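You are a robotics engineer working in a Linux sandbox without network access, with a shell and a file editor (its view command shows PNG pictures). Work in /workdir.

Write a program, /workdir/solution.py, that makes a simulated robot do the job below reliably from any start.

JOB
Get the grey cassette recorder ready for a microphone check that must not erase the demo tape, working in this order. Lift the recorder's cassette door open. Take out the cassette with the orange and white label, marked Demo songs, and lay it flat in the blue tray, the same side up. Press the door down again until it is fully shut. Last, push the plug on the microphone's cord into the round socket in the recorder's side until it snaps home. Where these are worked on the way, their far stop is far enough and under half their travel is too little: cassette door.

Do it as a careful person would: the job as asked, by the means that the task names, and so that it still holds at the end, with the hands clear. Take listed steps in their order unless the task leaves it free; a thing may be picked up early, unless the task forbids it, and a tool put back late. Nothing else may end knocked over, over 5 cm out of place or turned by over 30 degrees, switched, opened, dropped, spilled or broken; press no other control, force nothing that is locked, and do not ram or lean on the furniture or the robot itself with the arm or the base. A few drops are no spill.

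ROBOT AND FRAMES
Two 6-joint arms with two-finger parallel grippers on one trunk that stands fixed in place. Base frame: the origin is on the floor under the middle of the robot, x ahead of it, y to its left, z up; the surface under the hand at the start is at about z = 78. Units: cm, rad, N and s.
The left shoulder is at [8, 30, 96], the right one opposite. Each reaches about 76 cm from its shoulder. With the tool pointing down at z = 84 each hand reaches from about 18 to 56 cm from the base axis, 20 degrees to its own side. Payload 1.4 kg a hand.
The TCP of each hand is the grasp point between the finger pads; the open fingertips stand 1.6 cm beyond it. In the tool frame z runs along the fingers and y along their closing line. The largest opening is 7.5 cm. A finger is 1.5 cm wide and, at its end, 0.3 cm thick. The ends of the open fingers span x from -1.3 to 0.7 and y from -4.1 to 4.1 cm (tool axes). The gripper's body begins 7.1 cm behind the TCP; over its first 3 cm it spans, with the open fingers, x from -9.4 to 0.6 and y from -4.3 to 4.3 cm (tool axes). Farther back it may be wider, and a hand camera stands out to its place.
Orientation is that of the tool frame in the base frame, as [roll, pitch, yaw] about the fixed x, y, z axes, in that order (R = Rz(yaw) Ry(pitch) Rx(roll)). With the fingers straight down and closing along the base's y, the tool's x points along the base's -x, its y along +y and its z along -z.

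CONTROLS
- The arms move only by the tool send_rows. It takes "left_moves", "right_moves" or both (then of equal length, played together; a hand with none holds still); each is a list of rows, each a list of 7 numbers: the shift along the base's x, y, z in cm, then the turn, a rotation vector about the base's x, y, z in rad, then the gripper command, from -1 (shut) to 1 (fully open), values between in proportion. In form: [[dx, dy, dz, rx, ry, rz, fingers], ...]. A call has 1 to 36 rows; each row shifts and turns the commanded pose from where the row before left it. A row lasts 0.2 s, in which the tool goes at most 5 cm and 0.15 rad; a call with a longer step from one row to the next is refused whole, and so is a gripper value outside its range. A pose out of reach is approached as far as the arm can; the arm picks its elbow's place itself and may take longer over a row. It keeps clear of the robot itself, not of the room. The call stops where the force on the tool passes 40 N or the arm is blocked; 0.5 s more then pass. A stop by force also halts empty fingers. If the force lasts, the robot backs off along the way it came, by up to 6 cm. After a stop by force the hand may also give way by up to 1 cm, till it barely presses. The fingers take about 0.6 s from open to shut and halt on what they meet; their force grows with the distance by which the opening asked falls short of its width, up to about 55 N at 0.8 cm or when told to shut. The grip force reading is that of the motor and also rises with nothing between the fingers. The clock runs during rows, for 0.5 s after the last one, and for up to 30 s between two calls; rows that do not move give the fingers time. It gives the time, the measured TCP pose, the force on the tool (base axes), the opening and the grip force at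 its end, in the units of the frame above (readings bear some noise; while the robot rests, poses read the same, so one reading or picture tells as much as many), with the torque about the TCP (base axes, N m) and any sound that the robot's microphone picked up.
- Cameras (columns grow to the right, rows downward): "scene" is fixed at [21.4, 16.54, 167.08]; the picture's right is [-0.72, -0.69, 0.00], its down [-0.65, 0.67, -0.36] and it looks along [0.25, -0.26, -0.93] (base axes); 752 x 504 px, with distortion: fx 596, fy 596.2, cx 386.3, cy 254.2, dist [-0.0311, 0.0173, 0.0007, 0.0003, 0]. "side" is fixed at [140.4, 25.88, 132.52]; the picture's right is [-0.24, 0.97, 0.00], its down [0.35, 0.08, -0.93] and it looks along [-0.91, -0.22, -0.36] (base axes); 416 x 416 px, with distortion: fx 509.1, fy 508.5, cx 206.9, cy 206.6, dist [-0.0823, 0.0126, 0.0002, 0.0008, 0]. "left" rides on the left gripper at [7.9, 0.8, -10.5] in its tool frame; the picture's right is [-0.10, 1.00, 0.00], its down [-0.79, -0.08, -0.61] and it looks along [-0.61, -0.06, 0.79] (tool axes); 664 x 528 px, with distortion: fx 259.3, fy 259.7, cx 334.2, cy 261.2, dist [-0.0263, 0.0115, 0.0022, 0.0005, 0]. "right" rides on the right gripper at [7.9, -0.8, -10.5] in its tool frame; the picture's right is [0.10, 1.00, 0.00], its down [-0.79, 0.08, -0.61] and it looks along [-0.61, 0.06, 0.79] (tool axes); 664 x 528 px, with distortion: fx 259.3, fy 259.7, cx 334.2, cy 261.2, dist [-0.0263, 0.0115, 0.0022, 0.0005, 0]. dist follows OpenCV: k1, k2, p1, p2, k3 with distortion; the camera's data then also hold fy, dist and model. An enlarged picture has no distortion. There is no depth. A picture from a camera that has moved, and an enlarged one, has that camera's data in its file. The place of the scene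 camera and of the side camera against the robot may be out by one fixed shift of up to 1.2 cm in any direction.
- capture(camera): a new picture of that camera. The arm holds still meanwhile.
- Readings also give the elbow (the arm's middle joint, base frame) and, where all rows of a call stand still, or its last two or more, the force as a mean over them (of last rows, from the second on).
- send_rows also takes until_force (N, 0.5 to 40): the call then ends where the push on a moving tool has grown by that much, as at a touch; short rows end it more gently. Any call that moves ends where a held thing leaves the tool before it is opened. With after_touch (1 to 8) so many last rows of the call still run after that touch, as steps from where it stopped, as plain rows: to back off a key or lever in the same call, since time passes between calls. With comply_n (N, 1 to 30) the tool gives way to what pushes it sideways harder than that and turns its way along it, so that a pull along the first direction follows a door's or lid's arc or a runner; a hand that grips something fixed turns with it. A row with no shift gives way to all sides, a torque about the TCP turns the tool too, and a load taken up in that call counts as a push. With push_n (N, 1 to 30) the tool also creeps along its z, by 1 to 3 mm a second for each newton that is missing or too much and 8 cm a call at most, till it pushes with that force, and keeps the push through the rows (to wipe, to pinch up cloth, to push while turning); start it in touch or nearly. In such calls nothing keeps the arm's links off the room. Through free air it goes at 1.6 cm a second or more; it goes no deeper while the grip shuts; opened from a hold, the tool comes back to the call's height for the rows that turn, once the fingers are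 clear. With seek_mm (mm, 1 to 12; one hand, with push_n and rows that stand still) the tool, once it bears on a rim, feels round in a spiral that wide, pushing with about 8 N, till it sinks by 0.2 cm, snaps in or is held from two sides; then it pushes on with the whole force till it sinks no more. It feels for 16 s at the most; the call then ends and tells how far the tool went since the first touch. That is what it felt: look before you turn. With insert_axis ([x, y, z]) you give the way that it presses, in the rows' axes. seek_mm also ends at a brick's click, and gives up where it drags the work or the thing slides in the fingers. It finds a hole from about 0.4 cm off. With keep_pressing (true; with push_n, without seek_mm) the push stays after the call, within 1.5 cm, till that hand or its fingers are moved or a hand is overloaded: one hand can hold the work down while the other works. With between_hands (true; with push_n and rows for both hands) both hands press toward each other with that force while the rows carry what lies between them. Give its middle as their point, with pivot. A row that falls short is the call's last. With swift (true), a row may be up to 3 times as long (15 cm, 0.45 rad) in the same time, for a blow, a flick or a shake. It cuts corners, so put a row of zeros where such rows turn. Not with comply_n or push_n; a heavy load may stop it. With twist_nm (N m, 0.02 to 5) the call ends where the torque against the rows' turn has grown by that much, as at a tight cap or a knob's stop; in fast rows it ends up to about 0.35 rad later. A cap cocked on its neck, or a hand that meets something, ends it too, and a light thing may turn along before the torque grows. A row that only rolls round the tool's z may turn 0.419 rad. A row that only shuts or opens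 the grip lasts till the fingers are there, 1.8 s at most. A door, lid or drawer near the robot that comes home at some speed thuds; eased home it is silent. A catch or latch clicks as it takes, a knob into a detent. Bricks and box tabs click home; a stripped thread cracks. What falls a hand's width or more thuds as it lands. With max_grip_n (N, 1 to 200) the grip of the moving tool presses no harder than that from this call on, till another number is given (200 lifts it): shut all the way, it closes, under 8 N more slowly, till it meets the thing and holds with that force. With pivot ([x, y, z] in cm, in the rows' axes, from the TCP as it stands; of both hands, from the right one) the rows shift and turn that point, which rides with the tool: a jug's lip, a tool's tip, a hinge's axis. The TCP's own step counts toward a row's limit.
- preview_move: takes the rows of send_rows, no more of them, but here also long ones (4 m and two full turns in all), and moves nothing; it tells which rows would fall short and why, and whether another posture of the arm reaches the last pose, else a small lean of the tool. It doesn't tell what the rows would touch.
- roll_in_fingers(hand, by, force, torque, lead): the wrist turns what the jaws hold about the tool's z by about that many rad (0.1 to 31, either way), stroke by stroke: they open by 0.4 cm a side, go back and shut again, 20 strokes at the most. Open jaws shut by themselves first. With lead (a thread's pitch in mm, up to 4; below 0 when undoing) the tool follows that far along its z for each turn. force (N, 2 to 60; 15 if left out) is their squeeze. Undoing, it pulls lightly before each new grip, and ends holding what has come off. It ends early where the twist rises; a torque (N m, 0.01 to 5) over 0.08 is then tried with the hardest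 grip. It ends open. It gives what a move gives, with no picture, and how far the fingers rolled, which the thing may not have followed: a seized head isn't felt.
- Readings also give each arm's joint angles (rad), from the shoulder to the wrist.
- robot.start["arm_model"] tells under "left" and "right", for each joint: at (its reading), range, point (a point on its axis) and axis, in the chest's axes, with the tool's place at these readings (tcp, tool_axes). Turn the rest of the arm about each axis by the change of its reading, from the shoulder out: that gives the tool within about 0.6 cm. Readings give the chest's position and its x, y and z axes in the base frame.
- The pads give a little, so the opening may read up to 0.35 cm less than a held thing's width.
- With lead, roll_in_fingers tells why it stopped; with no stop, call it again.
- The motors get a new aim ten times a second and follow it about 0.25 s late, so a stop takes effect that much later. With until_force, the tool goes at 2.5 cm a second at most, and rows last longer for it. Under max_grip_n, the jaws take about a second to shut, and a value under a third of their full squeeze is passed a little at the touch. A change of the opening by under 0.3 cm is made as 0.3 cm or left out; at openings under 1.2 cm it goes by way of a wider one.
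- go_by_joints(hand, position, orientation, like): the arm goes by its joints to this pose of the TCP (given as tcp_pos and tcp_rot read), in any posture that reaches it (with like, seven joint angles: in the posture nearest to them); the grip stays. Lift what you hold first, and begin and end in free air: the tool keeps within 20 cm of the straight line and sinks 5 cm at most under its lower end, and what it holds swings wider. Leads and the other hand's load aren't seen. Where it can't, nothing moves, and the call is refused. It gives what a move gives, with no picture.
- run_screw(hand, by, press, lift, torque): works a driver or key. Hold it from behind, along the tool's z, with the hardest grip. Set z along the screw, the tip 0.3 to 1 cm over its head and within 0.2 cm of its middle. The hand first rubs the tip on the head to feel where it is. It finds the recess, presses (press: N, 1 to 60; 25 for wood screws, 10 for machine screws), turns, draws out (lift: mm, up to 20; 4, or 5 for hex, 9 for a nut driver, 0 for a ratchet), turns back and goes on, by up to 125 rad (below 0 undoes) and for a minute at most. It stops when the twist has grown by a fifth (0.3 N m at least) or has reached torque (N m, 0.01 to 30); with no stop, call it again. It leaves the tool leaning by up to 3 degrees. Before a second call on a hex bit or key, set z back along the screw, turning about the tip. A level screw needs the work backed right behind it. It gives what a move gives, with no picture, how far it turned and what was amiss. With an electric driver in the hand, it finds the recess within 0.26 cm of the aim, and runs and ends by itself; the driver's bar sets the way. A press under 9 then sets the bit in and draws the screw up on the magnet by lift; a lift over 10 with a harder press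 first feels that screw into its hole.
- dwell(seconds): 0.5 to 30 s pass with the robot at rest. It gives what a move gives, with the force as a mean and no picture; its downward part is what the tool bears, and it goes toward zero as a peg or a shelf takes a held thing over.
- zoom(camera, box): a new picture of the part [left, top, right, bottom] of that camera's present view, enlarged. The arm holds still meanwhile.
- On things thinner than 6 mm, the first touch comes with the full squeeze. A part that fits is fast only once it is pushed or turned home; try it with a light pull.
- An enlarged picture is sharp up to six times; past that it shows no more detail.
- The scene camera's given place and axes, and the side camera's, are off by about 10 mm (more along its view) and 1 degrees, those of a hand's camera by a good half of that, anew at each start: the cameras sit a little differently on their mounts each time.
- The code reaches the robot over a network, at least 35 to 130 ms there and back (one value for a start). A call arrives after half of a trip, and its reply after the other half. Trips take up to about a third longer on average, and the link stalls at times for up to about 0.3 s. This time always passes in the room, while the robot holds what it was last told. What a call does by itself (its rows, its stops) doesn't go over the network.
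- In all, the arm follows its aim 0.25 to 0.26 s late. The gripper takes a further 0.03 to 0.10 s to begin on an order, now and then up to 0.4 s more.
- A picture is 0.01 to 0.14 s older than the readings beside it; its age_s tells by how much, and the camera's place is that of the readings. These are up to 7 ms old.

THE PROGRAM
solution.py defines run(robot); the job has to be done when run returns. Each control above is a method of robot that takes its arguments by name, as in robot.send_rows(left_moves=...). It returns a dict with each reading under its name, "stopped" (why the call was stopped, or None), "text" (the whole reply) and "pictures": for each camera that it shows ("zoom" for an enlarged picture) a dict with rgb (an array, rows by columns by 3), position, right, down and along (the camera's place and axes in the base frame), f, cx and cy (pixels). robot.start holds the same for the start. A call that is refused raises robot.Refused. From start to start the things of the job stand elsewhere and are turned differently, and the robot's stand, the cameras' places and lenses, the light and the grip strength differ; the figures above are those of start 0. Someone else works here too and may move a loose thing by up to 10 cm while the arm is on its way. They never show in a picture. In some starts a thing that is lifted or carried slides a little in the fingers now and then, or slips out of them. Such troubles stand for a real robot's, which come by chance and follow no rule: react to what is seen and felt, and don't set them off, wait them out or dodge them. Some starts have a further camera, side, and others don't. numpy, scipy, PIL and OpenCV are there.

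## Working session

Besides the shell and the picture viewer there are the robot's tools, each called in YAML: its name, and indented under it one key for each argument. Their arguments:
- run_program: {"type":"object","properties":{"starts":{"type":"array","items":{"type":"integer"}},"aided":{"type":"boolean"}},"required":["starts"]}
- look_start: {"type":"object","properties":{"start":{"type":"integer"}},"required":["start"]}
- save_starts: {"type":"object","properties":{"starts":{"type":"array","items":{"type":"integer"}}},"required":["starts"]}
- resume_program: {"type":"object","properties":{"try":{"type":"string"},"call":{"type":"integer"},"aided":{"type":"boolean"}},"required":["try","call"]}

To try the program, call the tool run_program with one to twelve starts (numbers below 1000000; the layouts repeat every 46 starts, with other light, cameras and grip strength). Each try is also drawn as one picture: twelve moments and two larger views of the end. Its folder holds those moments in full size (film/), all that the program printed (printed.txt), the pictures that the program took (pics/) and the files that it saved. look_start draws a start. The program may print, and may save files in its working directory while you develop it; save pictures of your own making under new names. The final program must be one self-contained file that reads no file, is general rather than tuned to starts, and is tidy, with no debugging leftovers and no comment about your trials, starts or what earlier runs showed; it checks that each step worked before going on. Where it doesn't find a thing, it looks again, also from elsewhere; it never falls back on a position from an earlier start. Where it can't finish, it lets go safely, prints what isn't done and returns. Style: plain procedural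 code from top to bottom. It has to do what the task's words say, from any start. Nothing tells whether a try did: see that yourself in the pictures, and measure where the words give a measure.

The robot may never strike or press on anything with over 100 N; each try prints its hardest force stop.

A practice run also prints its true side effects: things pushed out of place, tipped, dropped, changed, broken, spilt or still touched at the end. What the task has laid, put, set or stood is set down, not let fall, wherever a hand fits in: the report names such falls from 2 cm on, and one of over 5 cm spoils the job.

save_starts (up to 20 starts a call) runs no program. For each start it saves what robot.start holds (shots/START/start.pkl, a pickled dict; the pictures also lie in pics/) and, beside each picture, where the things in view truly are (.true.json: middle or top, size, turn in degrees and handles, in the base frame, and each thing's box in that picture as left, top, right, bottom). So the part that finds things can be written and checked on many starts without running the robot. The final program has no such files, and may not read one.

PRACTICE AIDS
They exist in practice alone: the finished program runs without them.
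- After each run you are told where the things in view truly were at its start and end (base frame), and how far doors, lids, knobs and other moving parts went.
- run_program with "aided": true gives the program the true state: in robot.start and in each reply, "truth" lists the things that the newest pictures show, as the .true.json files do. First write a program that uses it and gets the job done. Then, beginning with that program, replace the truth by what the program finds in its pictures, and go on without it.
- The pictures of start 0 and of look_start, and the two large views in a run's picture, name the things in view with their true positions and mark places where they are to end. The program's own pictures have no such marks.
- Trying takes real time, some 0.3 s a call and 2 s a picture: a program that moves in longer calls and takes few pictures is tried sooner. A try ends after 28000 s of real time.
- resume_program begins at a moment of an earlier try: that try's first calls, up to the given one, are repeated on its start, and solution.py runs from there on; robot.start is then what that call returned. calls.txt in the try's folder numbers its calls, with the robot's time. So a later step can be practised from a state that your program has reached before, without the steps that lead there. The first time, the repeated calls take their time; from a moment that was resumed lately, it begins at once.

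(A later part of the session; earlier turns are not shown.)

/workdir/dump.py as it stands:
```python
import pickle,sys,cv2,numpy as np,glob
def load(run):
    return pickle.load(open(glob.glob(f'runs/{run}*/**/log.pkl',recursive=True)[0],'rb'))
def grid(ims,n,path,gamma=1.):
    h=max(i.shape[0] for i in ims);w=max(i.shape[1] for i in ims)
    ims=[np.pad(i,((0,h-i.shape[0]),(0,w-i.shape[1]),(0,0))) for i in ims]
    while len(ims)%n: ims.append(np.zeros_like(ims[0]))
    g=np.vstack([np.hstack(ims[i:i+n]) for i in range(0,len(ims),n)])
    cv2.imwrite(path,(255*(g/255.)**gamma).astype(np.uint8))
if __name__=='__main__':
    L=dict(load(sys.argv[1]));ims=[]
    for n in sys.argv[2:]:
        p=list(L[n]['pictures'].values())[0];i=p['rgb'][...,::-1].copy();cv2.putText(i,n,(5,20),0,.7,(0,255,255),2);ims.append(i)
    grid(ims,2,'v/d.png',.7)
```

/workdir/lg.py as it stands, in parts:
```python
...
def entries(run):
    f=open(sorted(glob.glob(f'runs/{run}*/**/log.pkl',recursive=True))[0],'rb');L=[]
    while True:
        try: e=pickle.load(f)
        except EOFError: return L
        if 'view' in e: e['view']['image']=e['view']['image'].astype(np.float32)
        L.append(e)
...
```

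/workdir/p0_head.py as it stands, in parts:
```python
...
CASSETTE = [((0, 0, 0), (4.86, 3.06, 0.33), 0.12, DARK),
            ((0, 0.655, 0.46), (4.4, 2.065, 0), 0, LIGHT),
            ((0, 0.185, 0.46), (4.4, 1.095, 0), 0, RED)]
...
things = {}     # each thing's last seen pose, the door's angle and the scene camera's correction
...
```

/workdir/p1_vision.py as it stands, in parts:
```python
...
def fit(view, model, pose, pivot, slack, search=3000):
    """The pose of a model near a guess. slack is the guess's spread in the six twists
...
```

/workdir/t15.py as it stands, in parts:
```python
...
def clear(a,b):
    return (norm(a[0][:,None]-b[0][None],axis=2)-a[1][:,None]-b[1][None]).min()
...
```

```bash
cd /workdir && cat dev.py | head -40; cat > t35.py <<'E'
from lg import *
L=entries('050_start35')
def desc(p): return p[:3,3].round(2), np.degrees(Rotation.from_matrix(p[:3,:3]).as_euler('xyz')).round(1)
for s,i,j in ((51,54,55),(58,61,62),(65,68,69)):
    things.clear();things.update(L[i]['things'])
    v=L[i]['view'];z=L[j]['view']
    v['pose']=z['pose']
    prior=L[s]['pose'];print('prior',desc(prior))
    for sl in ((1,1,.4,.016,.016,.07),(1,1,1,.04,.04,.07),(1,1,1,.15,.15,.07)):
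        p,su=fit(v,CASSETTE,prior,prior,sl,search=1000)
        p2,su2=fit(z,CASSETTE,p,p,np.array(sl)*[.3,.3,1,1,1,.5],search=400)
        print(sl,desc(p),round(su,2),desc(p2),round(su2,2))
    p=L[j]['pose']
    for sl in ((.5,.5,1,.15,.15,.05),(1,1,1,.2,.2,.07)):
        p2,su2=fit(z,CASSETTE,p,p,sl,search=1000)
        print(' from level',desc(p2),round(su2,2))
    z=L[s]['view']
    p2,su2=fit(z,CASSETTE,prior,prior,(.5,.5,1,.15,.15,.05),search=1000)
    print(' scene',desc(p2),round(su2,2))
E
python3 t35.py
```

```text
import pickle,glob,time,json,sys
for _f in ("p0_head","p1_vision","p2_motion","p3_look","p4_job"): exec(open(f"/workdir/{_f}.py").read())
things.update({"scene camera": np.eye(4), "door": 0.0})
for _h in SHOULDERS: arms[_h] = {"shift": np.zeros(3), "turn": np.eye(3), "mount": np.eye(4), "grip": 1.0, "out": False, "placed": False}
def note(*a): pass
from dump import load,grid
from summ import things as truth
np.set_printoptions(precision=2,suppress=True,linewidth=170)
def draw(view,items,scale=1,text=''):
    im=(255*(view['image'][...,::-1]/255)**.75).astype(np.uint8).copy()
    im[view['free']==0]//=2
    im=cv2.resize(im,None,fx=scale,fy=scale,interpolation=cv2.INTER_CUBIC if scale>=1 else cv2.INTER_AREA)
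    for parts,pose,col in items:
        e=parts(view,pose) if callable(parts) else outline(view,parts,pose,4)
        if len(e[0])==0: continue
        for u in edge_pixels(view,e,pose)[0]:
            if np.abs(u).max()<5000: cv2.circle(im,tuple(np.round(((u+.5)*scale-.5)*16).astype(int)),14,col,-1,cv2.LINE_AA,4)
    cv2.putText(im,text,(5,18),0,.6,(0,255,255),2)
    return im
def tcp(r,h):
    T=np.eye(4);T[:3,:3]=Rotation.from_euler('xyz',r[h+'_tcp_rot']).as_matrix();T[:3,3]=r[h+'_tcp_pos'];return T
def rv(T): return np.degrees(Rotation.from_matrix(T[:3,:3]).as_rotvec())
def placed(parts,T,tint=True):
    return [(apply(T,m),h,r,t if tint else None) for m,h,r,t in parts]
prior (array([ 45.51, -12.39,  79.5 ]), array([   4. ,   -0.3, -149.9]))
(1, 1, 0.4, 0.016, 0.016, 0.07) (array([ 46.16, -12.09,  78.98]), array([   4.4,   -0.3, -149.6])) 0.54 (array([ 46.32, -11.93,  78.56]), array([   5.2,   -0.5, -149.7])) 0.47
(1, 1, 1, 0.04, 0.04, 0.07) (array([ 46.21, -12.05,  78.85]), array([   7.2,   -0.3, -149.5])) 0.61 (array([ 46.15, -12.1 ,  79.08]), array([  16.4,    0.6, -149.8])) 0.8
(1, 1, 1, 0.15, 0.15, 0.07) (array([ 46.05, -12.16,  79.18]), array([  15.9,   -0.3, -149.9])) 0.84 (array([ 46.15, -12.1 ,  79.08]), array([  16.6,    0.6, -149.8])) 0.8
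 from level (array([ 46.15, -12.1 ,  79.08]), array([  16.6,    0.6, -149.8])) 0.8
 from level (array([ 46.15, -12.1 ,  79.08]), array([  16.6,    0.6, -149.8])) 0.8
 scene (array([ 45.54, -12.44,  79.66]), array([  15.5,    0.9, -149.7])) 0.83
prior (array([ 45.51, -12.39,  79.52]), array([   4.2,    0.2, -149.8]))
(1, 1, 0.4, 0.016, 0.016, 0.07) (array([ 46.22, -11.94,  78.98]), array([   4.6,    0.2, -149.6])) 0.51 (array([ 46.49, -11.72,  78.41]), array([   5.3,    0.2, -149.9])) 0.48
(1, 1, 1, 0.04, 0.04, 0.07) (array([ 46.26, -11.93,  78.87]), array([   8.6,   -0. , -149.5])) 0.62 (array([ 46.25, -11.94,  78.98]), array([  16.5,    0.7, -149.9])) 0.8
(1, 1, 1, 0.15, 0.15, 0.07) (array([ 46.11, -12.04,  79.14]), array([  15.6,   -0.5, -150. ])) 0.82 (array([ 46.25, -11.95,  78.98]), array([  16.7,    0.7, -150. ])) 0.8
 from level (array([ 46.25, -11.94,  78.98]), array([  16.7,    0.7, -150. ])) 0.8
 from level (array([ 46.25, -11.94,  78.98]), array([  16.7,    0.7, -150. ])) 0.8
 scene (array([ 45.54, -12.44,  79.68]), array([  15.5,    0.8, -149.7])) 0.83
prior (array([ 45.5 , -12.38,  79.54]), array([   3.6,   -0.2, -149.8]))
(1, 1, 0.4, 0.016, 0.016, 0.07) (array([ 46.29, -11.79,  78.94]), array([   4. ,   -0.2, -150.3])) 0.5 (array([ 46.55, -11.53,  78.23]), array([   5. ,    0.1, -150.1])) 0.49
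(1, 1, 1, 0.04, 0.04, 0.07) (array([ 46.41, -11.69,  78.61]), array([   7.4,    0. , -150. ])) 0.62 (array([ 46.29, -11.79,  78.91]), array([  16.4,    0.7, -150.1])) 0.78
(1, 1, 1, 0.15, 0.15, 0.07) (array([ 46.19, -11.86,  79.01]), array([  16. ,   -0.3, -150.3])) 0.84 (array([ 46.28, -11.79,  78.92]), array([  16.6,    0.7, -150.2])) 0.78
 from level (array([ 46.29, -11.79,  78.92]), array([  16.5,    0.7, -150.2])) 0.78
 from level (array([ 46.29, -11.79,  78.92]), array([  16.6,    0.7, -150.2])) 0.78
 scene (array([ 45.54, -12.44,  79.67]), array([  15.5,    0.9, -149.7])) 0.83
```

```bash
cd /workdir && python3 lg.py 050_start25 58:125 | cut -c1-190
```

```text
58 t198.5 look left [60.6  12.07 77.63] y1.7 0.71 [-0.65 -0.74  0.19] [-2.3  0.9 -1.4]  
59 t208.3 TEXT  heard: click ['heard']  
60 t215.3 creep  [-0.23  0.06 -1.35] [ 0.5  1.2 -0.2] [-0.94  0.47 -2.74] [1.8 3.3 0. ] glide/shut_door  
61 t218.5 look left [59.35  9.65 78.32] y0.2 0.62 [ 0.12  0.36 -0.37] [ 1.4 -0.   0.1]  
62 t222.4 angle  0.33 0  
63 t222.4 door left [59.47 10.38 78.  ] y0.3  
64 t222.4 door scene [59.47 10.38 78.  ] y0.3  
65 t222.4 STEP plug the microphone in    
66 t222.4 plug scene [42.77 10.42 78.6 ] y-9.2 0.72  
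67 t227.0 look left [59.02 10.25 77.47] y-0.1 0.67 [ 0.27 -0.03  0.28] [ 0.3 -0.9  0.4]  
68 t227.0 plug left [43.05 10.37 78.6 ] y-9.4 0.72  
69 t229.7 plug near left [42.88 10.32 78.6 ] y-9.4 0.61 [0.17 0.04 0.  ] [0. 0. 0.]  
70 t236.4 creep  [-0.01  0.04  0.06] [0.1 0.1 0. ] [-0.15  0.19 -0.45] [0.6 0.4 0.1] glide/pick_plug  
71 t246.9 look right [58.99 10.48 78.19] y0.6 0.53 [ 0.25 -0.06 -0.2 ] [-0.1 -0.7 -0.3]  
72 t269.1 creep  [-0.32 -0.16 -1.72] [-0.8  1.1 -0.1] [-2.51 -2.14 -6.12] [-6.4  8.5 -0.7] hold_recorder/plug_in  
73 t270.2 pressing  [-0.26 -0.04  0.16] [-0.9  1.4  0. ] [-2.8  -2.43 -5.79] [-6.5  8.8 -0.6]  
74 t270.2 look left [59.79 10.7  78.3 ] y0.9 0.57 [-0.14 -0.12  0.09] [-0.2  1.4 -0.6]  
75 t273.5 socket left [59.48 10.44 77.92] y0.3 0.33 [ 0.01  0.05 -0.08] [ 0.  0. -0.]  
76 t273.5 pin left [45.45  7.48 80.5 ] y2.4 0.36 [ 0.02 -0.    0.02] [ 0.  -3.1  0.4]  
77 t287.4 creep  [ 2.   -0.01  0.15] [ 0.1 -1.4  0.8] [1.37 0.17 0.18] [ 0.2 -2.3  1.3] seat_plug/push_plug_home  
78 t288.9 seat  [ 2.8   0.03 -0.1 ] -0.31  
79 t297.8 TEXT  stopped in row 1 (left hand): the force on the tool passed its limit at 40 N (the readings are from after the stop); the commanded pose is now the measured one ['stops so far
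80 t297.8 creep  [ 1.17 -0.05  1.07] [ 0.6 -2.9  1.6] [0. 0. 0.] [0. 0. 0.] push_plug_home/insert_plug  stopped in row 1 (left hand): the force on the tool passed its limit at 40 N (the read
81 t309.5 creep  [-0.02  0.05 -0.03] [ 0.2  0.1 -0.3] [-0.48 -0.4   0.5 ] [-1.   0.6 -0.9] glide/push_plug_home  
82 t310.4 look left [59.45 10.17 78.12] y0.3 0.57 [ 0.05  0.23 -0.07] [-0.1  0.2 -0. ]  
83 t313.7 socket left [59.49 10.58 77.95] y0.3 0.36 [ 0.02  0.2  -0.05] [0. 0. 0.]  
84 t313.7 pin left [45.33  7.34 80.39] y1.0 0.27 [-0.   -0.01  0.01] [ 0.  -1.8 -0.4]  
85 t326.9 creep  [2.01 0.06 0.06] [ 0.4 -1.5  1. ] [ 0.69 -0.05 -0.22] [ 0.2 -1.   0.6] seat_plug/push_plug_home  
86 t328.5 seat  [ 2.79 -0.04 -0.01] -0.29  
87 t336.7 creep  [ 0.03 -0.11  0.13] [ 0.6 -0.3  0.9] [ 2.32  1.3  -0.4 ] [ 2.6 -3.5  4.9] push_plug_home/insert_plug  
88 t356.6 creep  [ 0.05  0.   -0.03] [-0.1 -0.1 -0. ] [-0.47 -0.4   0.62] [-1.3  0.3 -1. ] glide/push_plug_home  
89 t357.6 look left [60.52 10.4  78.14] y1.2 0.51 [-1.01  0.24  0.03] [ 0.1  0.6 -0.9]  
90 t361.0 socket left [59.48 10.4  78.09] y0.3 0.30 [0.01 0.01 0.09] [0.1 0.  0. ]  
91 t361.0 pin left [45.42  7.56 80.18] y0.9 0.28 [-0.   -0.    0.01] [-0.  -2.  -0.4]  
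92 t375.7 creep  [ 1.77 -0.02  0.23] [-0.2 -1.4  0.5] [ 0.83 -0.24  0.46] [-1.1 -1.2 -0.1] seat_plug/push_plug_home  
93 t377.3 seat  [ 3.03  0.05 -0.18] -0.33  
94 t386.3 creep  [ 0.03 -0.14  0.14] [ 0.5 -0.6  0.9] [3.36 0.8  0.38] [ 1.5 -6.8  4.5] push_plug_home/insert_plug  
95 t405.8 creep  [ 0.1  -0.04 -0.01] [-0.1 -0.2  0.1] [-0.45 -0.44  0.61] [-1.2  0.3 -0.6] glide/push_plug_home  
96 t428.2 creep  [ 0.01  0.1  -0.04] [0.1 0.1 0.1] [-0.73 -0.19 -1.12] [-0.1  2.5  0.3] glide/plug_in  
97 t436.7 recorder scene [61.14 10.59 78.  ] y4.1 0.66  
98 t436.7 STEP plug the microphone in    
99 t436.7 plug scene [43.98 10.7  78.6 ] y3.6 0.68  
100 t446.6 look left [59.49 10.07 77.32] y2.5 0.69 [ 1.11 -0.01 -0.06] [ 0.2 -2.5  1.7]  
101 t446.6 plug left [44.29 10.69 78.6 ] y3.7 0.71  
102 t449.2 plug near left [44.33 10.72 78.6 ] y3.8 0.60 [-0.04 -0.03  0.  ] [ 0.  0. -0.]  
103 t455.9 creep  [ 0.03  0.08 -0.  ] [0.1 0.2 0.1] [-0.69  0.02 -0.45] [-0.6  2.2  0.3] glide/pick_plug  
104 t465.4 look right [61.07 10.42 78.03] y4.2 0.50 [ 0.06  0.13 -0.05] [ 0.1  0.  -0.1]  
105 t487.6 creep  [-0.08 -0.09 -1.76] [-0.5  0.6 -0. ] [-2.16 -1.59 -5.54] [-5.   7.6 -0.9] hold_recorder/plug_in  
106 t488.8 pressing  [-0.01  0.13  0.16] [-0.7  0.9 -0.1] [-2.43 -1.85 -5.23] [-5.3  7.9 -1. ]  
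107 t488.8 look left [61.35 10.93 78.49] y4.8 0.59 [-0.02 -0.16 -0.06] [-0.1  1.6 -0.6]  
108 t492.2 socket left [61.15 10.58 77.91] y4.1 0.36 [ 0.01 -0.01 -0.09] [ 0.  0. -0.]  
109 t492.2 pin left [47.19  6.69 80.53] y4.6 0.29 [-0.01 -0.    0.01] [-0.  -0.8 -0. ]  
110 t506.2 creep  [1.85 0.1  0.11] [-0.1 -1.7  0.6] [ 0.8  -0.1   0.01] [-0.8 -1.3  0.1] seat_plug/push_plug_home  
111 t507.8 seat  [ 2.94  0.25 -0.06] -0.33  
112 t513.7 TEXT  heard: snap ['heard', 'stops so far']  
113 t513.7 creep  [ 0.65 -0.28  0.13] [ 0.4 -1.4  0.9] [ 2.89  0.52 -0.07] [ 0.8 -5.5  3.5] push_plug_home/insert_plug  
114 t531.5 look left [61.24 10.76 78.1 ] y4.2 0.60 [-0.06 -0.08 -0.05] [-0.4  0.2 -0.1]  
115 t531.5 plug home left [52.22  6.91 80.41] y4.8 0.33 [ 0.02 -0.02  0.01] [-0.   0.1  0.6]  
```

```bash
cd /workdir && python3 lg.py 050_start25 77:96 -t -f | grep -v "look\|socket" | cut -c1-420; python3 lg.py 050_start25 76 84 91 109
```

```text
77 t287.4 creep  [ 2.   -0.01  0.15] [ 0.1 -1.4  0.8] [1.37 0.17 0.18] [ 0.2 -2.3  1.3] seat_plug/push_plug_home 33/3 28/4 34/4 24/4 30/4 23/6 35/3 27/5 32/7 31/4 28/5 18/5 3/5 3/8 2/9 3/10 l:1.06[-10.2, 4.2, 4.6] r:0.00[2.0, 1.7, 6.0] 
78 t288.9 seat  [ 2.8   0.03 -0.1 ] -0.31 l:1.06[-15.5, 7.9, 14.0] r:0.00[2.5, 1.3, 6.2] 
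79 t297.8 TEXT  stopped in row 1 (left hand): the force on the tool passed its limit at 40 N (the readings are from after the stop); the commanded pose is now the measured one ['stops so far', 'stopped in row 1 (left hand)'] l:1.06[0.2, -0.5, 0.7] r:0.00[-0.3, 0.2, -0.6] stopped in row 1 (left hand): the force on the tool passed its limit at 40 N (the readings are from after the stop); the commanded pose is now the m
80 t297.8 creep  [ 1.17 -0.05  1.07] [ 0.6 -2.9  1.6] [0. 0. 0.] [0. 0. 0.] push_plug_home/insert_plug 2/14 5/14 6/11 7/18 2/15 3/17 1/19 -1/18 8/18 -60/-0 l:1.06[0.2, -0.5, 0.7] r:0.00[-0.3, 0.2, -0.6] stopped in row 1 (left hand): the force on the tool passed its limit at 40 N (the readings are from after the stop); the commanded pose is now the measured one
81 t309.5 creep  [-0.02  0.05 -0.03] [ 0.2  0.1 -0.3] [-0.48 -0.4   0.5 ] [-1.   0.6 -0.9] glide/push_plug_home -16/7 38/4 28/6 26/4 26/7 27/6 35/4 30/6 28/4 19/4 35/3 31/4 38/4 31/3 26/5 l:1.06[5.3, -1.0, -5.3] r:0.00[-1.3, 0.0, -0.6] 
84 t313.7 pin left [45.33  7.34 80.39] y1.0 0.27 [-0.   -0.01  0.01] [ 0.  -1.8 -0.4] l:1.06[-0.9, -1.6, 4.4] r:0.00[-1.3, -0.9, 0.1] 
85 t326.9 creep  [2.01 0.06 0.06] [ 0.4 -1.5  1. ] [ 0.69 -0.05 -0.22] [ 0.2 -1.   0.6] seat_plug/push_plug_home 21/2 36/5 42/4 34/3 26/6 32/2 30/3 27/5 31/3 15/5 5/6 5/6 2/7 3/11 l:1.06[-11.3, 4.6, 6.9] r:0.00[-0.2, -0.7, -0.2] 
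86 t328.5 seat  [ 2.79 -0.04 -0.01] -0.29 l:1.06[-14.4, 8.4, 14.4] r:0.00[-1.3, 0.0, 0.3] 
87 t336.7 creep  [ 0.03 -0.11  0.13] [ 0.6 -0.3  0.9] [ 2.32  1.3  -0.4 ] [ 2.6 -3.5  4.9] push_plug_home/insert_plug 4/11 8/13 3/13 3/16 4/12 12/17 21/14 17/15 15/15 l:1.06[-15.3, 4.8, 11.4] r:0.00[-1.2, -0.4, 0.4] 
88 t356.6 creep  [ 0.05  0.   -0.03] [-0.1 -0.1 -0. ] [-0.47 -0.4   0.62] [-1.3  0.3 -1. ] glide/push_plug_home 5/-1 9/0 1/5 6/8 24/3 9/4 25/-1 33/-1 18/6 30/3 33/4 38/6 28/5 39/4 26/6 29/6 26/4 40/4 27/5 28/5 37/1 23/3 31/3 20/6 l:1.06[5.9, -0.9, -4.1] r:0.00[-1.1, -0.2, -0.4] 
91 t361.0 pin left [45.42  7.56 80.18] y0.9 0.28 [-0.   -0.    0.01] [-0.  -2.  -0.4] l:1.06[-3.8, 0.9, -0.1] r:0.00[-0.9, -0.1, 1.1] 
92 t375.7 creep  [ 1.77 -0.02  0.23] [-0.2 -1.4  0.5] [ 0.83 -0.24  0.46] [-1.1 -1.2 -0.1] seat_plug/push_plug_home 22/4 33/4 33/4 25/4 27/4 31/4 31/4 38/4 20/3 32/4 28/4 16/7 2/6 1/2 1/7 3/6 l:1.06[-6.0, 1.5, 2.3] r:0.00[0.0, -0.6, -0.3] 
93 t377.3 seat  [ 3.03  0.05 -0.18] -0.33 l:1.06[-14.8, 8.3, 12.3] r:0.00[-0.1, 0.7, 0.5] 
94 t386.3 creep  [ 0.03 -0.14  0.14] [ 0.5 -0.6  0.9] [3.36 0.8  0.38] [ 1.5 -6.8  4.5] push_plug_home/insert_plug 6/14 9/8 3/11 6/11 4/15 11/10 11/16 15/15 15/16 7/15 l:1.06[-14.8, 5.6, 10.5] r:0.00[-1.2, -1.3, 0.3] 
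95 t405.8 creep  [ 0.1  -0.04 -0.01] [-0.1 -0.2  0.1] [-0.45 -0.44  0.61] [-1.2  0.3 -0.6] glide/push_plug_home 1/-0 8/2 -0/3 5/5 24/5 9/2 27/2 22/3 7/6 47/3 27/4 29/4 36/3 32/4 36/5 31/4 24/2 34/6 31/3 32/6 22/6 29/3 22/4 l:1.06[4.0, -1.0, -2.9] r:0.00[-1.0, -0.4, -0.1] 
```

View /workdir/v/d.png

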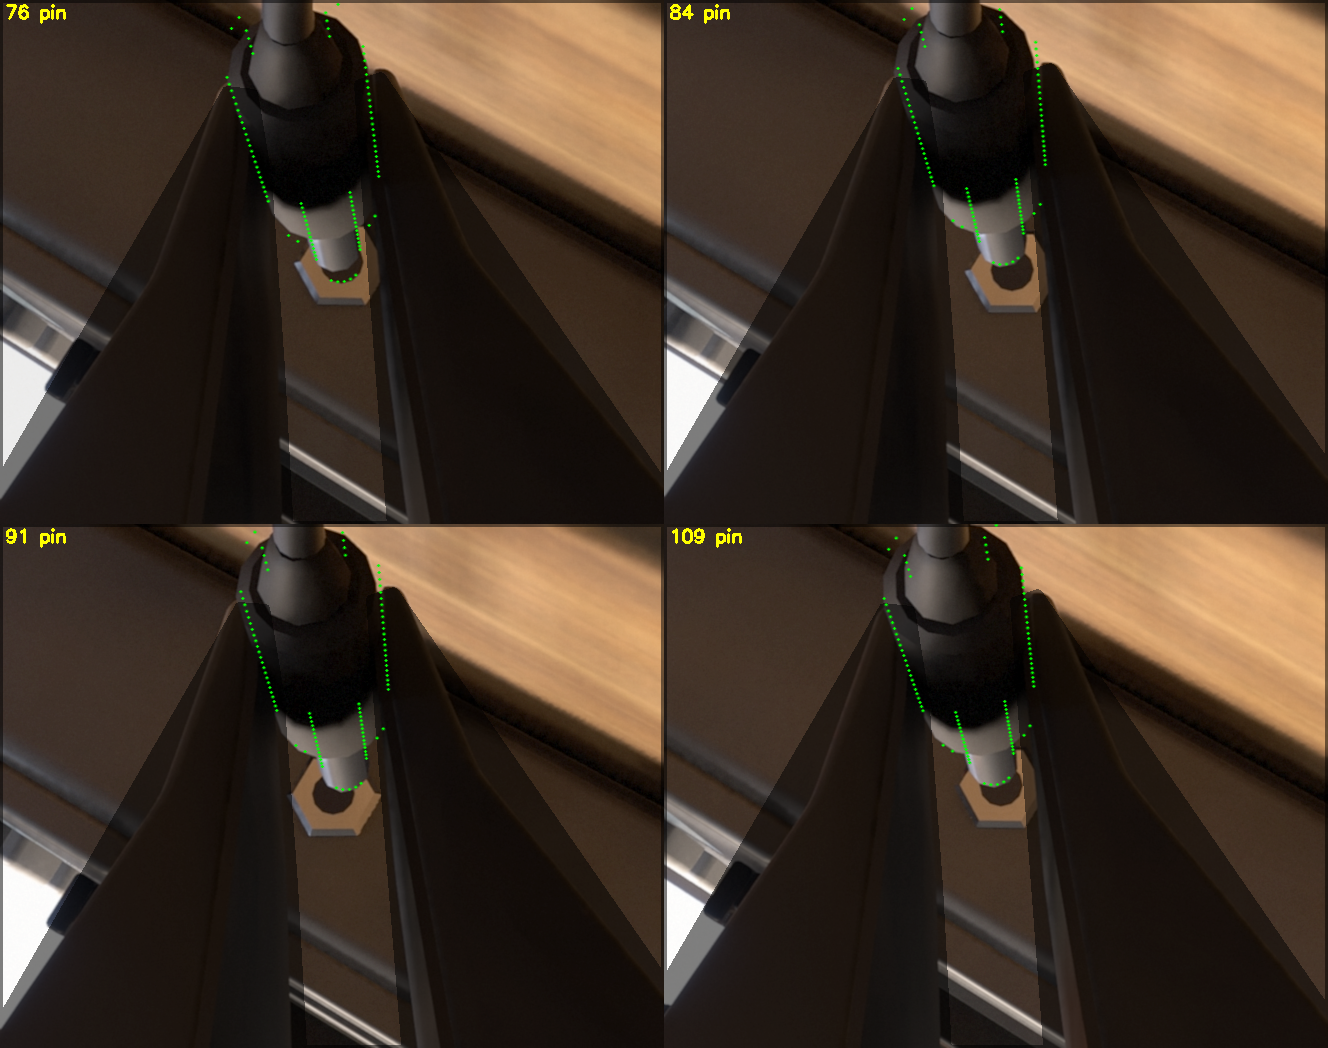

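```bash
cd /workdir; python3 lg.py 050_start31 92:135 -t -f | grep -v "look" | cut -c1-330
```

```text
92 t314.7 plug left [37.49 11.13 78.6 ] y-9.8 0.72 l:7.49[0.1, 0.4, 2.3] r:6.77[2.6, -0.6, 0.7] 
93 t317.4 plug near left [37.4  11.15 78.6 ] y-9.7 0.63 [ 0.1  -0.02  0.  ] [ 0.   0.  -0.1] l:3.78[-0.9, -0.4, 2.2] r:6.77[2.9, -0.1, 0.2] 
94 t325.0 creep  [-0.01  0.05 -0.02] [ 0.  -0.   0.1] [-0.18  0.2  -0.22] [0.3 0.  0.3] glide/pick_plug 41/3 26/2 33/2 26/1 25/3 31/2 29/2 40/0 26/2 l:3.78[0.5, 0.8, 2.3] r:6.77[2.0, -1.0, 0.2] 
96 t358.8 creep  [-0.26 -0.22 -1.84] [-0.8  1.  -0.2] [-2.76 -2.21 -5.79] [-6.7  8.1 -0.6] hold_recorder/plug_in 1/1 70/0 3/2 20/2 9/3 59/0 2/1 0/3 3/3 4/2 -6/4 5/3 -5/3 6/4 3/4 0/5 2/4 3/5 2/5 3/6 5/6 2/7 2/6 -1/8 l:1.04[1.6, -1.6, -1.3] r:0.00[0.1, 0.8, 8.0] 
97 t360.0 pressing  [-0.21 -0.07  0.1 ] [-1.   1.4 -0.2] [-3.06 -2.47 -5.4 ] [-6.9  8.5 -0.7] l:1.04[1.3, -1.3, -2.1] r:0.00[3.7, 2.6, 5.6] 
99 t363.2 socket left [53.99 11.26 78.  ] y-0.2 0.46 [0.03 0.22 0.01] [-0.  0.  0.] l:1.04[1.7, -0.2, 1.6] r:0.00[2.7, 2.4, 6.2] 
100 t363.2 pin left [39.6   8.05 80.24] y-0.3 0.31 [-0.   -0.01  0.01] [ 0.  -0.9 -0.6] l:1.04[1.7, -0.2, 1.6] r:0.00[2.7, 2.4, 6.2] 
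101 t378.3 creep  [ 1.77 -0.04  0.3 ] [-0.1 -1.5  0.7] [1.64 0.11 0.86] [-0.3 -3.4  1.4] seat_plug/push_plug_home 27/2 32/4 44/4 22/3 38/3 34/4 27/4 17/3 29/4 27/3 10/6 21/4 5/4 4/4 1/4 2/7 l:1.04[-6.6, 0.9, 2.3] r:0.00[2.3, 1.6, 6.2] 
102 t379.9 seat  [ 3.03  0.03 -0.25] -1.29 l:1.04[-11.5, 4.2, 8.1] r:0.00[1.5, 1.4, 6.6] 
103 t395.2 creep  [1.79 0.01 0.34] [-0.  -1.5  0.6] [1.31 0.09 0.71] [-0.1 -2.8  0.9] seat_plug/push_plug_home 5/1 53/2 26/3 31/3 45/4 16/5 40/6 27/3 27/3 32/6 23/4 7/6 4/6 3/1 3/4 l:1.04[-4.1, -0.2, 2.0] r:0.00[1.5, 1.4, 6.3] 
104 t396.8 seat  [ 3.01 -0.32 -0.29] -1.25 l:1.04[-10.5, 2.2, 6.2] r:0.00[2.7, 2.0, 5.5] 
105 t412.0 creep  [ 1.92 -0.    0.12] [ 0.  -1.4  0.7] [1.51 0.09 0.2 ] [ 0.4 -2.8  1.6] seat_plug/push_plug_home 8/-1 39/3 33/4 35/4 31/3 38/3 16/3 35/3 32/4 25/3 10/5 4/5 6/6 4/6 2/9 l:1.04[-9.3, 4.1, 6.2] r:0.00[1.6, 1.5, 6.2] 
106 t413.6 seat  [ 2.88  0.29 -0.07] -0.45 l:1.04[-17.2, 11.5, 19.2] r:0.00[1.0, 1.4, 4.5] 
107 t427.8 TEXT  stopped in row 1 (left hand): the force on the tool passed its limit at 40 N (the readings are from after the stop); the commanded pose is now the measured one ['stops so far', 'stopped in row 1 (left hand)'] l:1.04[0.1, 1.1, 2.4] r:0.00[0.5, -0.6, 0.1] stopped in row 1 (left hand): the force on the tool passed 
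108 t427.8 creep  [0.72 0.24 0.06] [ 1.4 -2.1  2.3] [0. 0. 0.] [0. 0. 0.] push_plug_home/insert_plug 11/5 3/7 3/10 2/10 2/12 2/11 2/13 1/16 1/13 1/16 -0/19 0/20 13/21 9/22 1/23 -33/-0 l:1.04[0.1, 1.1, 2.4] r:0.00[0.5, -0.6, 0.1] stopped in row 1 (left hand): the force on the tool passed its limit at 40 N (the readings are from a
109 t442.2 creep  [ 0.04 -0.    0.  ] [ 0.1  0.1 -0.3] [-0.49 -0.52  0.66] [-1.3  0.4 -1.1] glide/push_plug_home -20/6 37/3 19/4 31/4 10/5 52/4 39/4 26/4 27/4 35/5 28/4 32/3 19/3 39/3 26/4 36/4 26/5 25/0 l:1.04[0.0, 0.0, -1.1] r:0.00[0.1, 0.0, -0.7] 
111 t446.6 socket left [53.96 11.26 78.06] y-0.2 0.23 [0.01 0.23 0.06] [-0.  0. -0.] l:1.04[-1.6, -0.3, 2.1] r:0.00[-0.2, -0.4, 0.9] 
112 t466.8 creep  [ 0.05 -0.   -0.01] [-0.2 -0.2 -0.1] [-0.65 -0.33 -0.1 ] [-0.9  1.9 -0.3] glide/plug_in -14/-0 34/0 1/0 5/2 25/2 37/3 47/2 29/2 18/1 22/0 40/3 l:1.04[-1.6, 1.2, 2.7] r:0.00[-2.9, 0.3, -0.9] 
113 t474.9 recorder scene [54.35 10.99 78.1 ] y0.4 0.74 l:3.96[-6.2, -1.3, -1.9] r:0.00[-1.9, 0.1, -0.5] 
114 t474.9 STEP plug the microphone in   l:3.96[-6.2, -1.3, -1.9] r:0.00[-1.9, 0.1, -0.5] 
115 t474.9 plug scene [37.33 11.97 78.6 ] y2.6 0.65 l:3.96[-6.2, -1.3, -1.9] r:0.00[-1.9, 0.1, -0.5] 
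117 t482.6 plug left [37.46 11.79 78.6 ] y3.0 0.69 l:7.45[0.4, 1.3, 2.1] r:0.00[-2.6, 0.3, -1.1] 
118 t486.1 plug near left [37.55 11.76 78.6 ] y3.0 0.57 [-0.09  0.03  0.  ] [0. 0. 0.] l:3.74[1.4, -1.2, 0.6] r:0.00[-2.3, 0.7, -0.8] 
119 t492.9 creep  [ 0.07 -0.02  0.06] [-0.1 -0.1 -0.1] [-0.68 -0.29 -0.08] [-1.1  1.9 -0.5] glide/pick_plug 53/1 44/0 28/0 21/1 11/2 24/3 35/2 39/1 l:3.74[1.0, -0.8, 1.0] r:0.00[-1.3, 0.0, 0.1] 
121 t525.1 creep  [-0.21 -0.25 -1.92] [-1.   1.1 -0.1] [-2.53 -1.98 -5.4 ] [-6.2  7.7 -0.6] hold_recorder/plug_in -15/1 27/1 29/0 30/2 30/2 50/2 4/2 0/2 -3/3 3/4 2/4 1/4 1/3 4/3 1/3 0/4 1/5 3/4 3/5 4/6 -2/6 4/6 3/7 0/7 l:1.04[1.8, -1.0, -0.5] r:0.00[2.8, 2.1, 7.4] 
122 t526.4 pressing  [ 0.06 -0.03  0.02] [-1.   1.1 -0.1] [-2.6  -2.17 -5.01] [-6.2  7.7 -0.6] l:1.04[0.8, -1.8, 0.3] r:0.00[6.3, 4.6, 6.0] 
124 t529.9 socket left [54.4  11.23 78.01] y0.4 0.39 [0.05 0.24 0.01] [-0.1 -0.   0. ] l:1.04[-2.1, 0.7, 2.4] r:0.00[2.8, 2.3, 7.5] 
125 t529.9 pin left [40.04  8.04 80.05] y1.1 0.30 [-0.   -0.01  0.02] [-0.  -2.3 -0.6] l:1.04[-2.1, 0.7, 2.4] r:0.00[2.8, 2.3, 7.5] 
126 t543.4 creep  [ 1.95 -0.06  0.18] [-0.3 -1.5  0.6] [ 0.63 -0.54  0.55] [-1.4 -1.4 -0.3] seat_plug/push_plug_home 29/3 37/2 37/4 25/4 27/6 34/3 31/2 35/3 26/3 27/3 20/5 2/4 5/6 3/7 4/6 l:1.04[-6.1, 3.1, 6.7] r:0.00[3.1, 1.8, 6.5] 
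127 t545.0 TEXT  heard: snap ['heard', 'stops so far'] l:1.04[-18.0, 12.5, 18.6] r:0.00[2.5, 1.3, 7.1] 
128 t545.0 seat  [ 2.85  0.09 -0.13] -0.36 l:1.04[-18.0, 12.5, 18.6] r:0.00[2.5, 1.3, 7.1] 
130 t561.4 plug home left [45.2   7.93 80.36] y0.8 0.35 [ 0.01 -0.01 -0.04] [ 0.  -0.   0.4] l:7.45[-0.8, -0.2, -1.7] r:0.00[-3.4, -0.1, -1.0] 
```

```bash
cd /workdir && sed -n 80,200p dbg.py; cat ed.py; cat build.sh final.sh
```

```text
    off = frame((0, -0.12, 0.05))
    move(robot, "left", off @ socket_pose(grip, 0.0), 0.3)
    creep(robot, "left", off @ socket_pose(grip, 4.7), way, 1.0); P("stall")
    seat = hand_pose("left")
    for size in sizes:
        if snapped(): return
        creep(robot, "left", frame(-(back + 0.1) * way) @ seat, -way, 3.0); P("back")
        play(robot, "left", [np.r_[size * way, 0, 0, 0]]); P("jab %s" % size); print()


def preload(robot, n):
    start = hand_pose("right"); out = []
    for k in range(n):
        play(robot, "right", [np.r_[-0.3 * start[:3, 2], 0, 0, 0]] + [np.zeros(6)] * 5)
        out.append("%.2f,%.2f,%.2f %.1f,%.1f,%.1f" % (*gap(start, hand_pose("right"))[:3], *now["right_contact_force"]))
    print(start[:3, 2].round(2), " | ".join(out), lead("right").round(2))


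def firm2(robot, aside, steer=0.0, steps=24, adv=0.3, rot=0.4):
    R = things["recorder"][:3, :3]; way = R[:, 0]
    target = hand_pose("left"); out = []
    for k in range(steps):
        rest = gap(hand_pose("left"), target)
        side = rest[:3] - (rest[:3] @ way) * way
        play(robot, "left", [np.r_[adv * way + R @ np.array(aside, float) + (steer * side).clip(-0.4, 0.4), rot * rest[3:].clip(-0.05, 0.05)]])
        g = gap(target, hand_pose("left"))
        stop = now["stopped"] or snapped() or g[0] > 1.6 or norm(g[1:3]) > 0.9
        if k % 2 or stop:
            out.append("%.2f,%.2f,%.2f %d,%d,%d r%d,%d" % (*g[:3], *np.round(now["left_contact_force"]), now["right_contact_force"][0], now["right_contact_force"][2]))
        if stop: break
    print(" | ".join(out), now.get("heard"), now["stopped"], lead("left").round(2))


def firm3(robot, aside, steer=0.0, steps=12, adv=0.6, rot=0.6, still=6):
    R = things["recorder"][:3, :3]; way = R[:, 0]
    target = hand_pose("left"); out = []
    for k in range(steps):
        rest = gap(hand_pose("left"), target)
        side = rest[:3] - (rest[:3] @ way) * way
        play(robot, "left", [np.r_[adv * way + R @ np.array(aside, float) + (steer * side).clip(-0.4, 0.4), rot * rest[3:].clip(-0.08, 0.08)] / 2] * 2 + [np.zeros(6)] * still)
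        g = gap(target, hand_pose("left"))
        stop = now["stopped"] or snapped() or g[0] > 1.2 or norm(g[1:3]) > 0.9
        out.append("%.2f,%.2f,%.2f %d,%d,%d a%d,%d,%d w%.2f" % (*g[:3], *np.round(now["left_contact_force"]), *np.degrees(g[3:]).round(), now["left_width"]))
        if k in (0, 5) or stop: snap(robot, "left", apply(things["recorder"], SOCKET), 3.0, "push")
        if stop: break
    print(" | ".join(out), now.get("heard"), now["stopped"], lead("left").round(2))


def harder(robot, n):
    start = hand_pose("right"); out = []; ld = lead("right")
    for k in range(n):
        rest = gap(hand_pose("right"), start)
        step = 0.5 * ld / abs(ld[2]) + np.r_[0.6 * rest[:2], 0, 0.4 * rest[3:]]
        play(robot, "right", [step] + [np.zeros(6)] * 3)
        out.append("%.1f,%.1f,%.1f L%.1f F%.0f,%.0f,%.0f" % (*gap(start, hand_pose("right"))[:3], norm(lead("right")[:3]), *now["right_contact_force"]))
        if now["stopped"]: break
    print(" | ".join(out), lead("right").round(2), now["stopped"])


def scan(robot, grip, turns, steps=12, dy=-0.15):
    way = things["recorder"][:3, 0]
    for pitch, yaw in turns:
        axis = frame(rotvec=(0.6, 0, 0))[:3, :3] @ radians([0, pitch, yaw])
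        g = frame((1.5, 0, 0), axis) @ frame((-1.5, 0, 0)) @ grip
        off = frame((0, dy, 0.05))
        move(robot, "left", off @ socket_pose(g, 1.0), 0.3)
        creep(robot, "left", off @ socket_pose(g, 4.7), way, 1.0)
        target = hand_pose("left"); a = gap(socket_pose(g, 0), target)[:3].round(2)
        for k in range(steps):
            if snapped(): break
            rest = gap(hand_pose("left"), target)
            play(robot, "left", [np.r_[0.3 * way + (0, 0.1, 0), 0.4 * rest[3:].clip(-0.05, 0.05)]])
            if norm(rest[1:3]) > 0.6 or rest[0] < -0.42: break
        print((pitch, yaw), a, k, gap(target, hand_pose("left"))[:3].round(2), lead("left")[:3].round(1), snapped())
        if snapped(): return
        ease_off(robot, "left")
        shift(robot, "left", (-2.0, 0, 0.3), pace=0.6)
def sub(f,a,b):
    s=open(f).read();assert s.count(a)==1,(f,a,s.count(a));open(f,'w').write(s.replace(a,b))
def cut(f,start,end,new):
    s=open(f).read();i=s.index(start);j=s.index(end,i+1) if end else len(s);open(f,'w').write(s[:i]+new+s[j:])
#!/bin/bash
cd /workdir; cat p0_head.py p1_vision.py p2_motion.py p3_look.py p4_job.py dbg.py "$@" > solution.py; python3 -m pyflakes solution.py 2>/dev/null; python3 -c "import ast;ast.parse(open('solution.py').read())"
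#!/bin/bash
# builds solution.py without the development notes
cd /workdir; cat p0_head.py p1_vision.py p2_motion.py p3_look.py p4_job.py | grep -vE '^\s*(note\(|heard\(|trace\b|else: note\(|for view in views: note\()' | python3 -c "
import sys,re
s=re.sub(r'\n{4,}','\n\n\n',sys.stdin.read()).rstrip()+'\n'
open('solution.py','w').write(s)"
python3 -c "import ast;ast.parse(open('solution.py').read())"; grep -nE 'note\(|heard\(|trace|snap\(' solution.py; awk 'length>120{print FILENAME": "FNR": "length}' solution.py; wc -l solution.py
```

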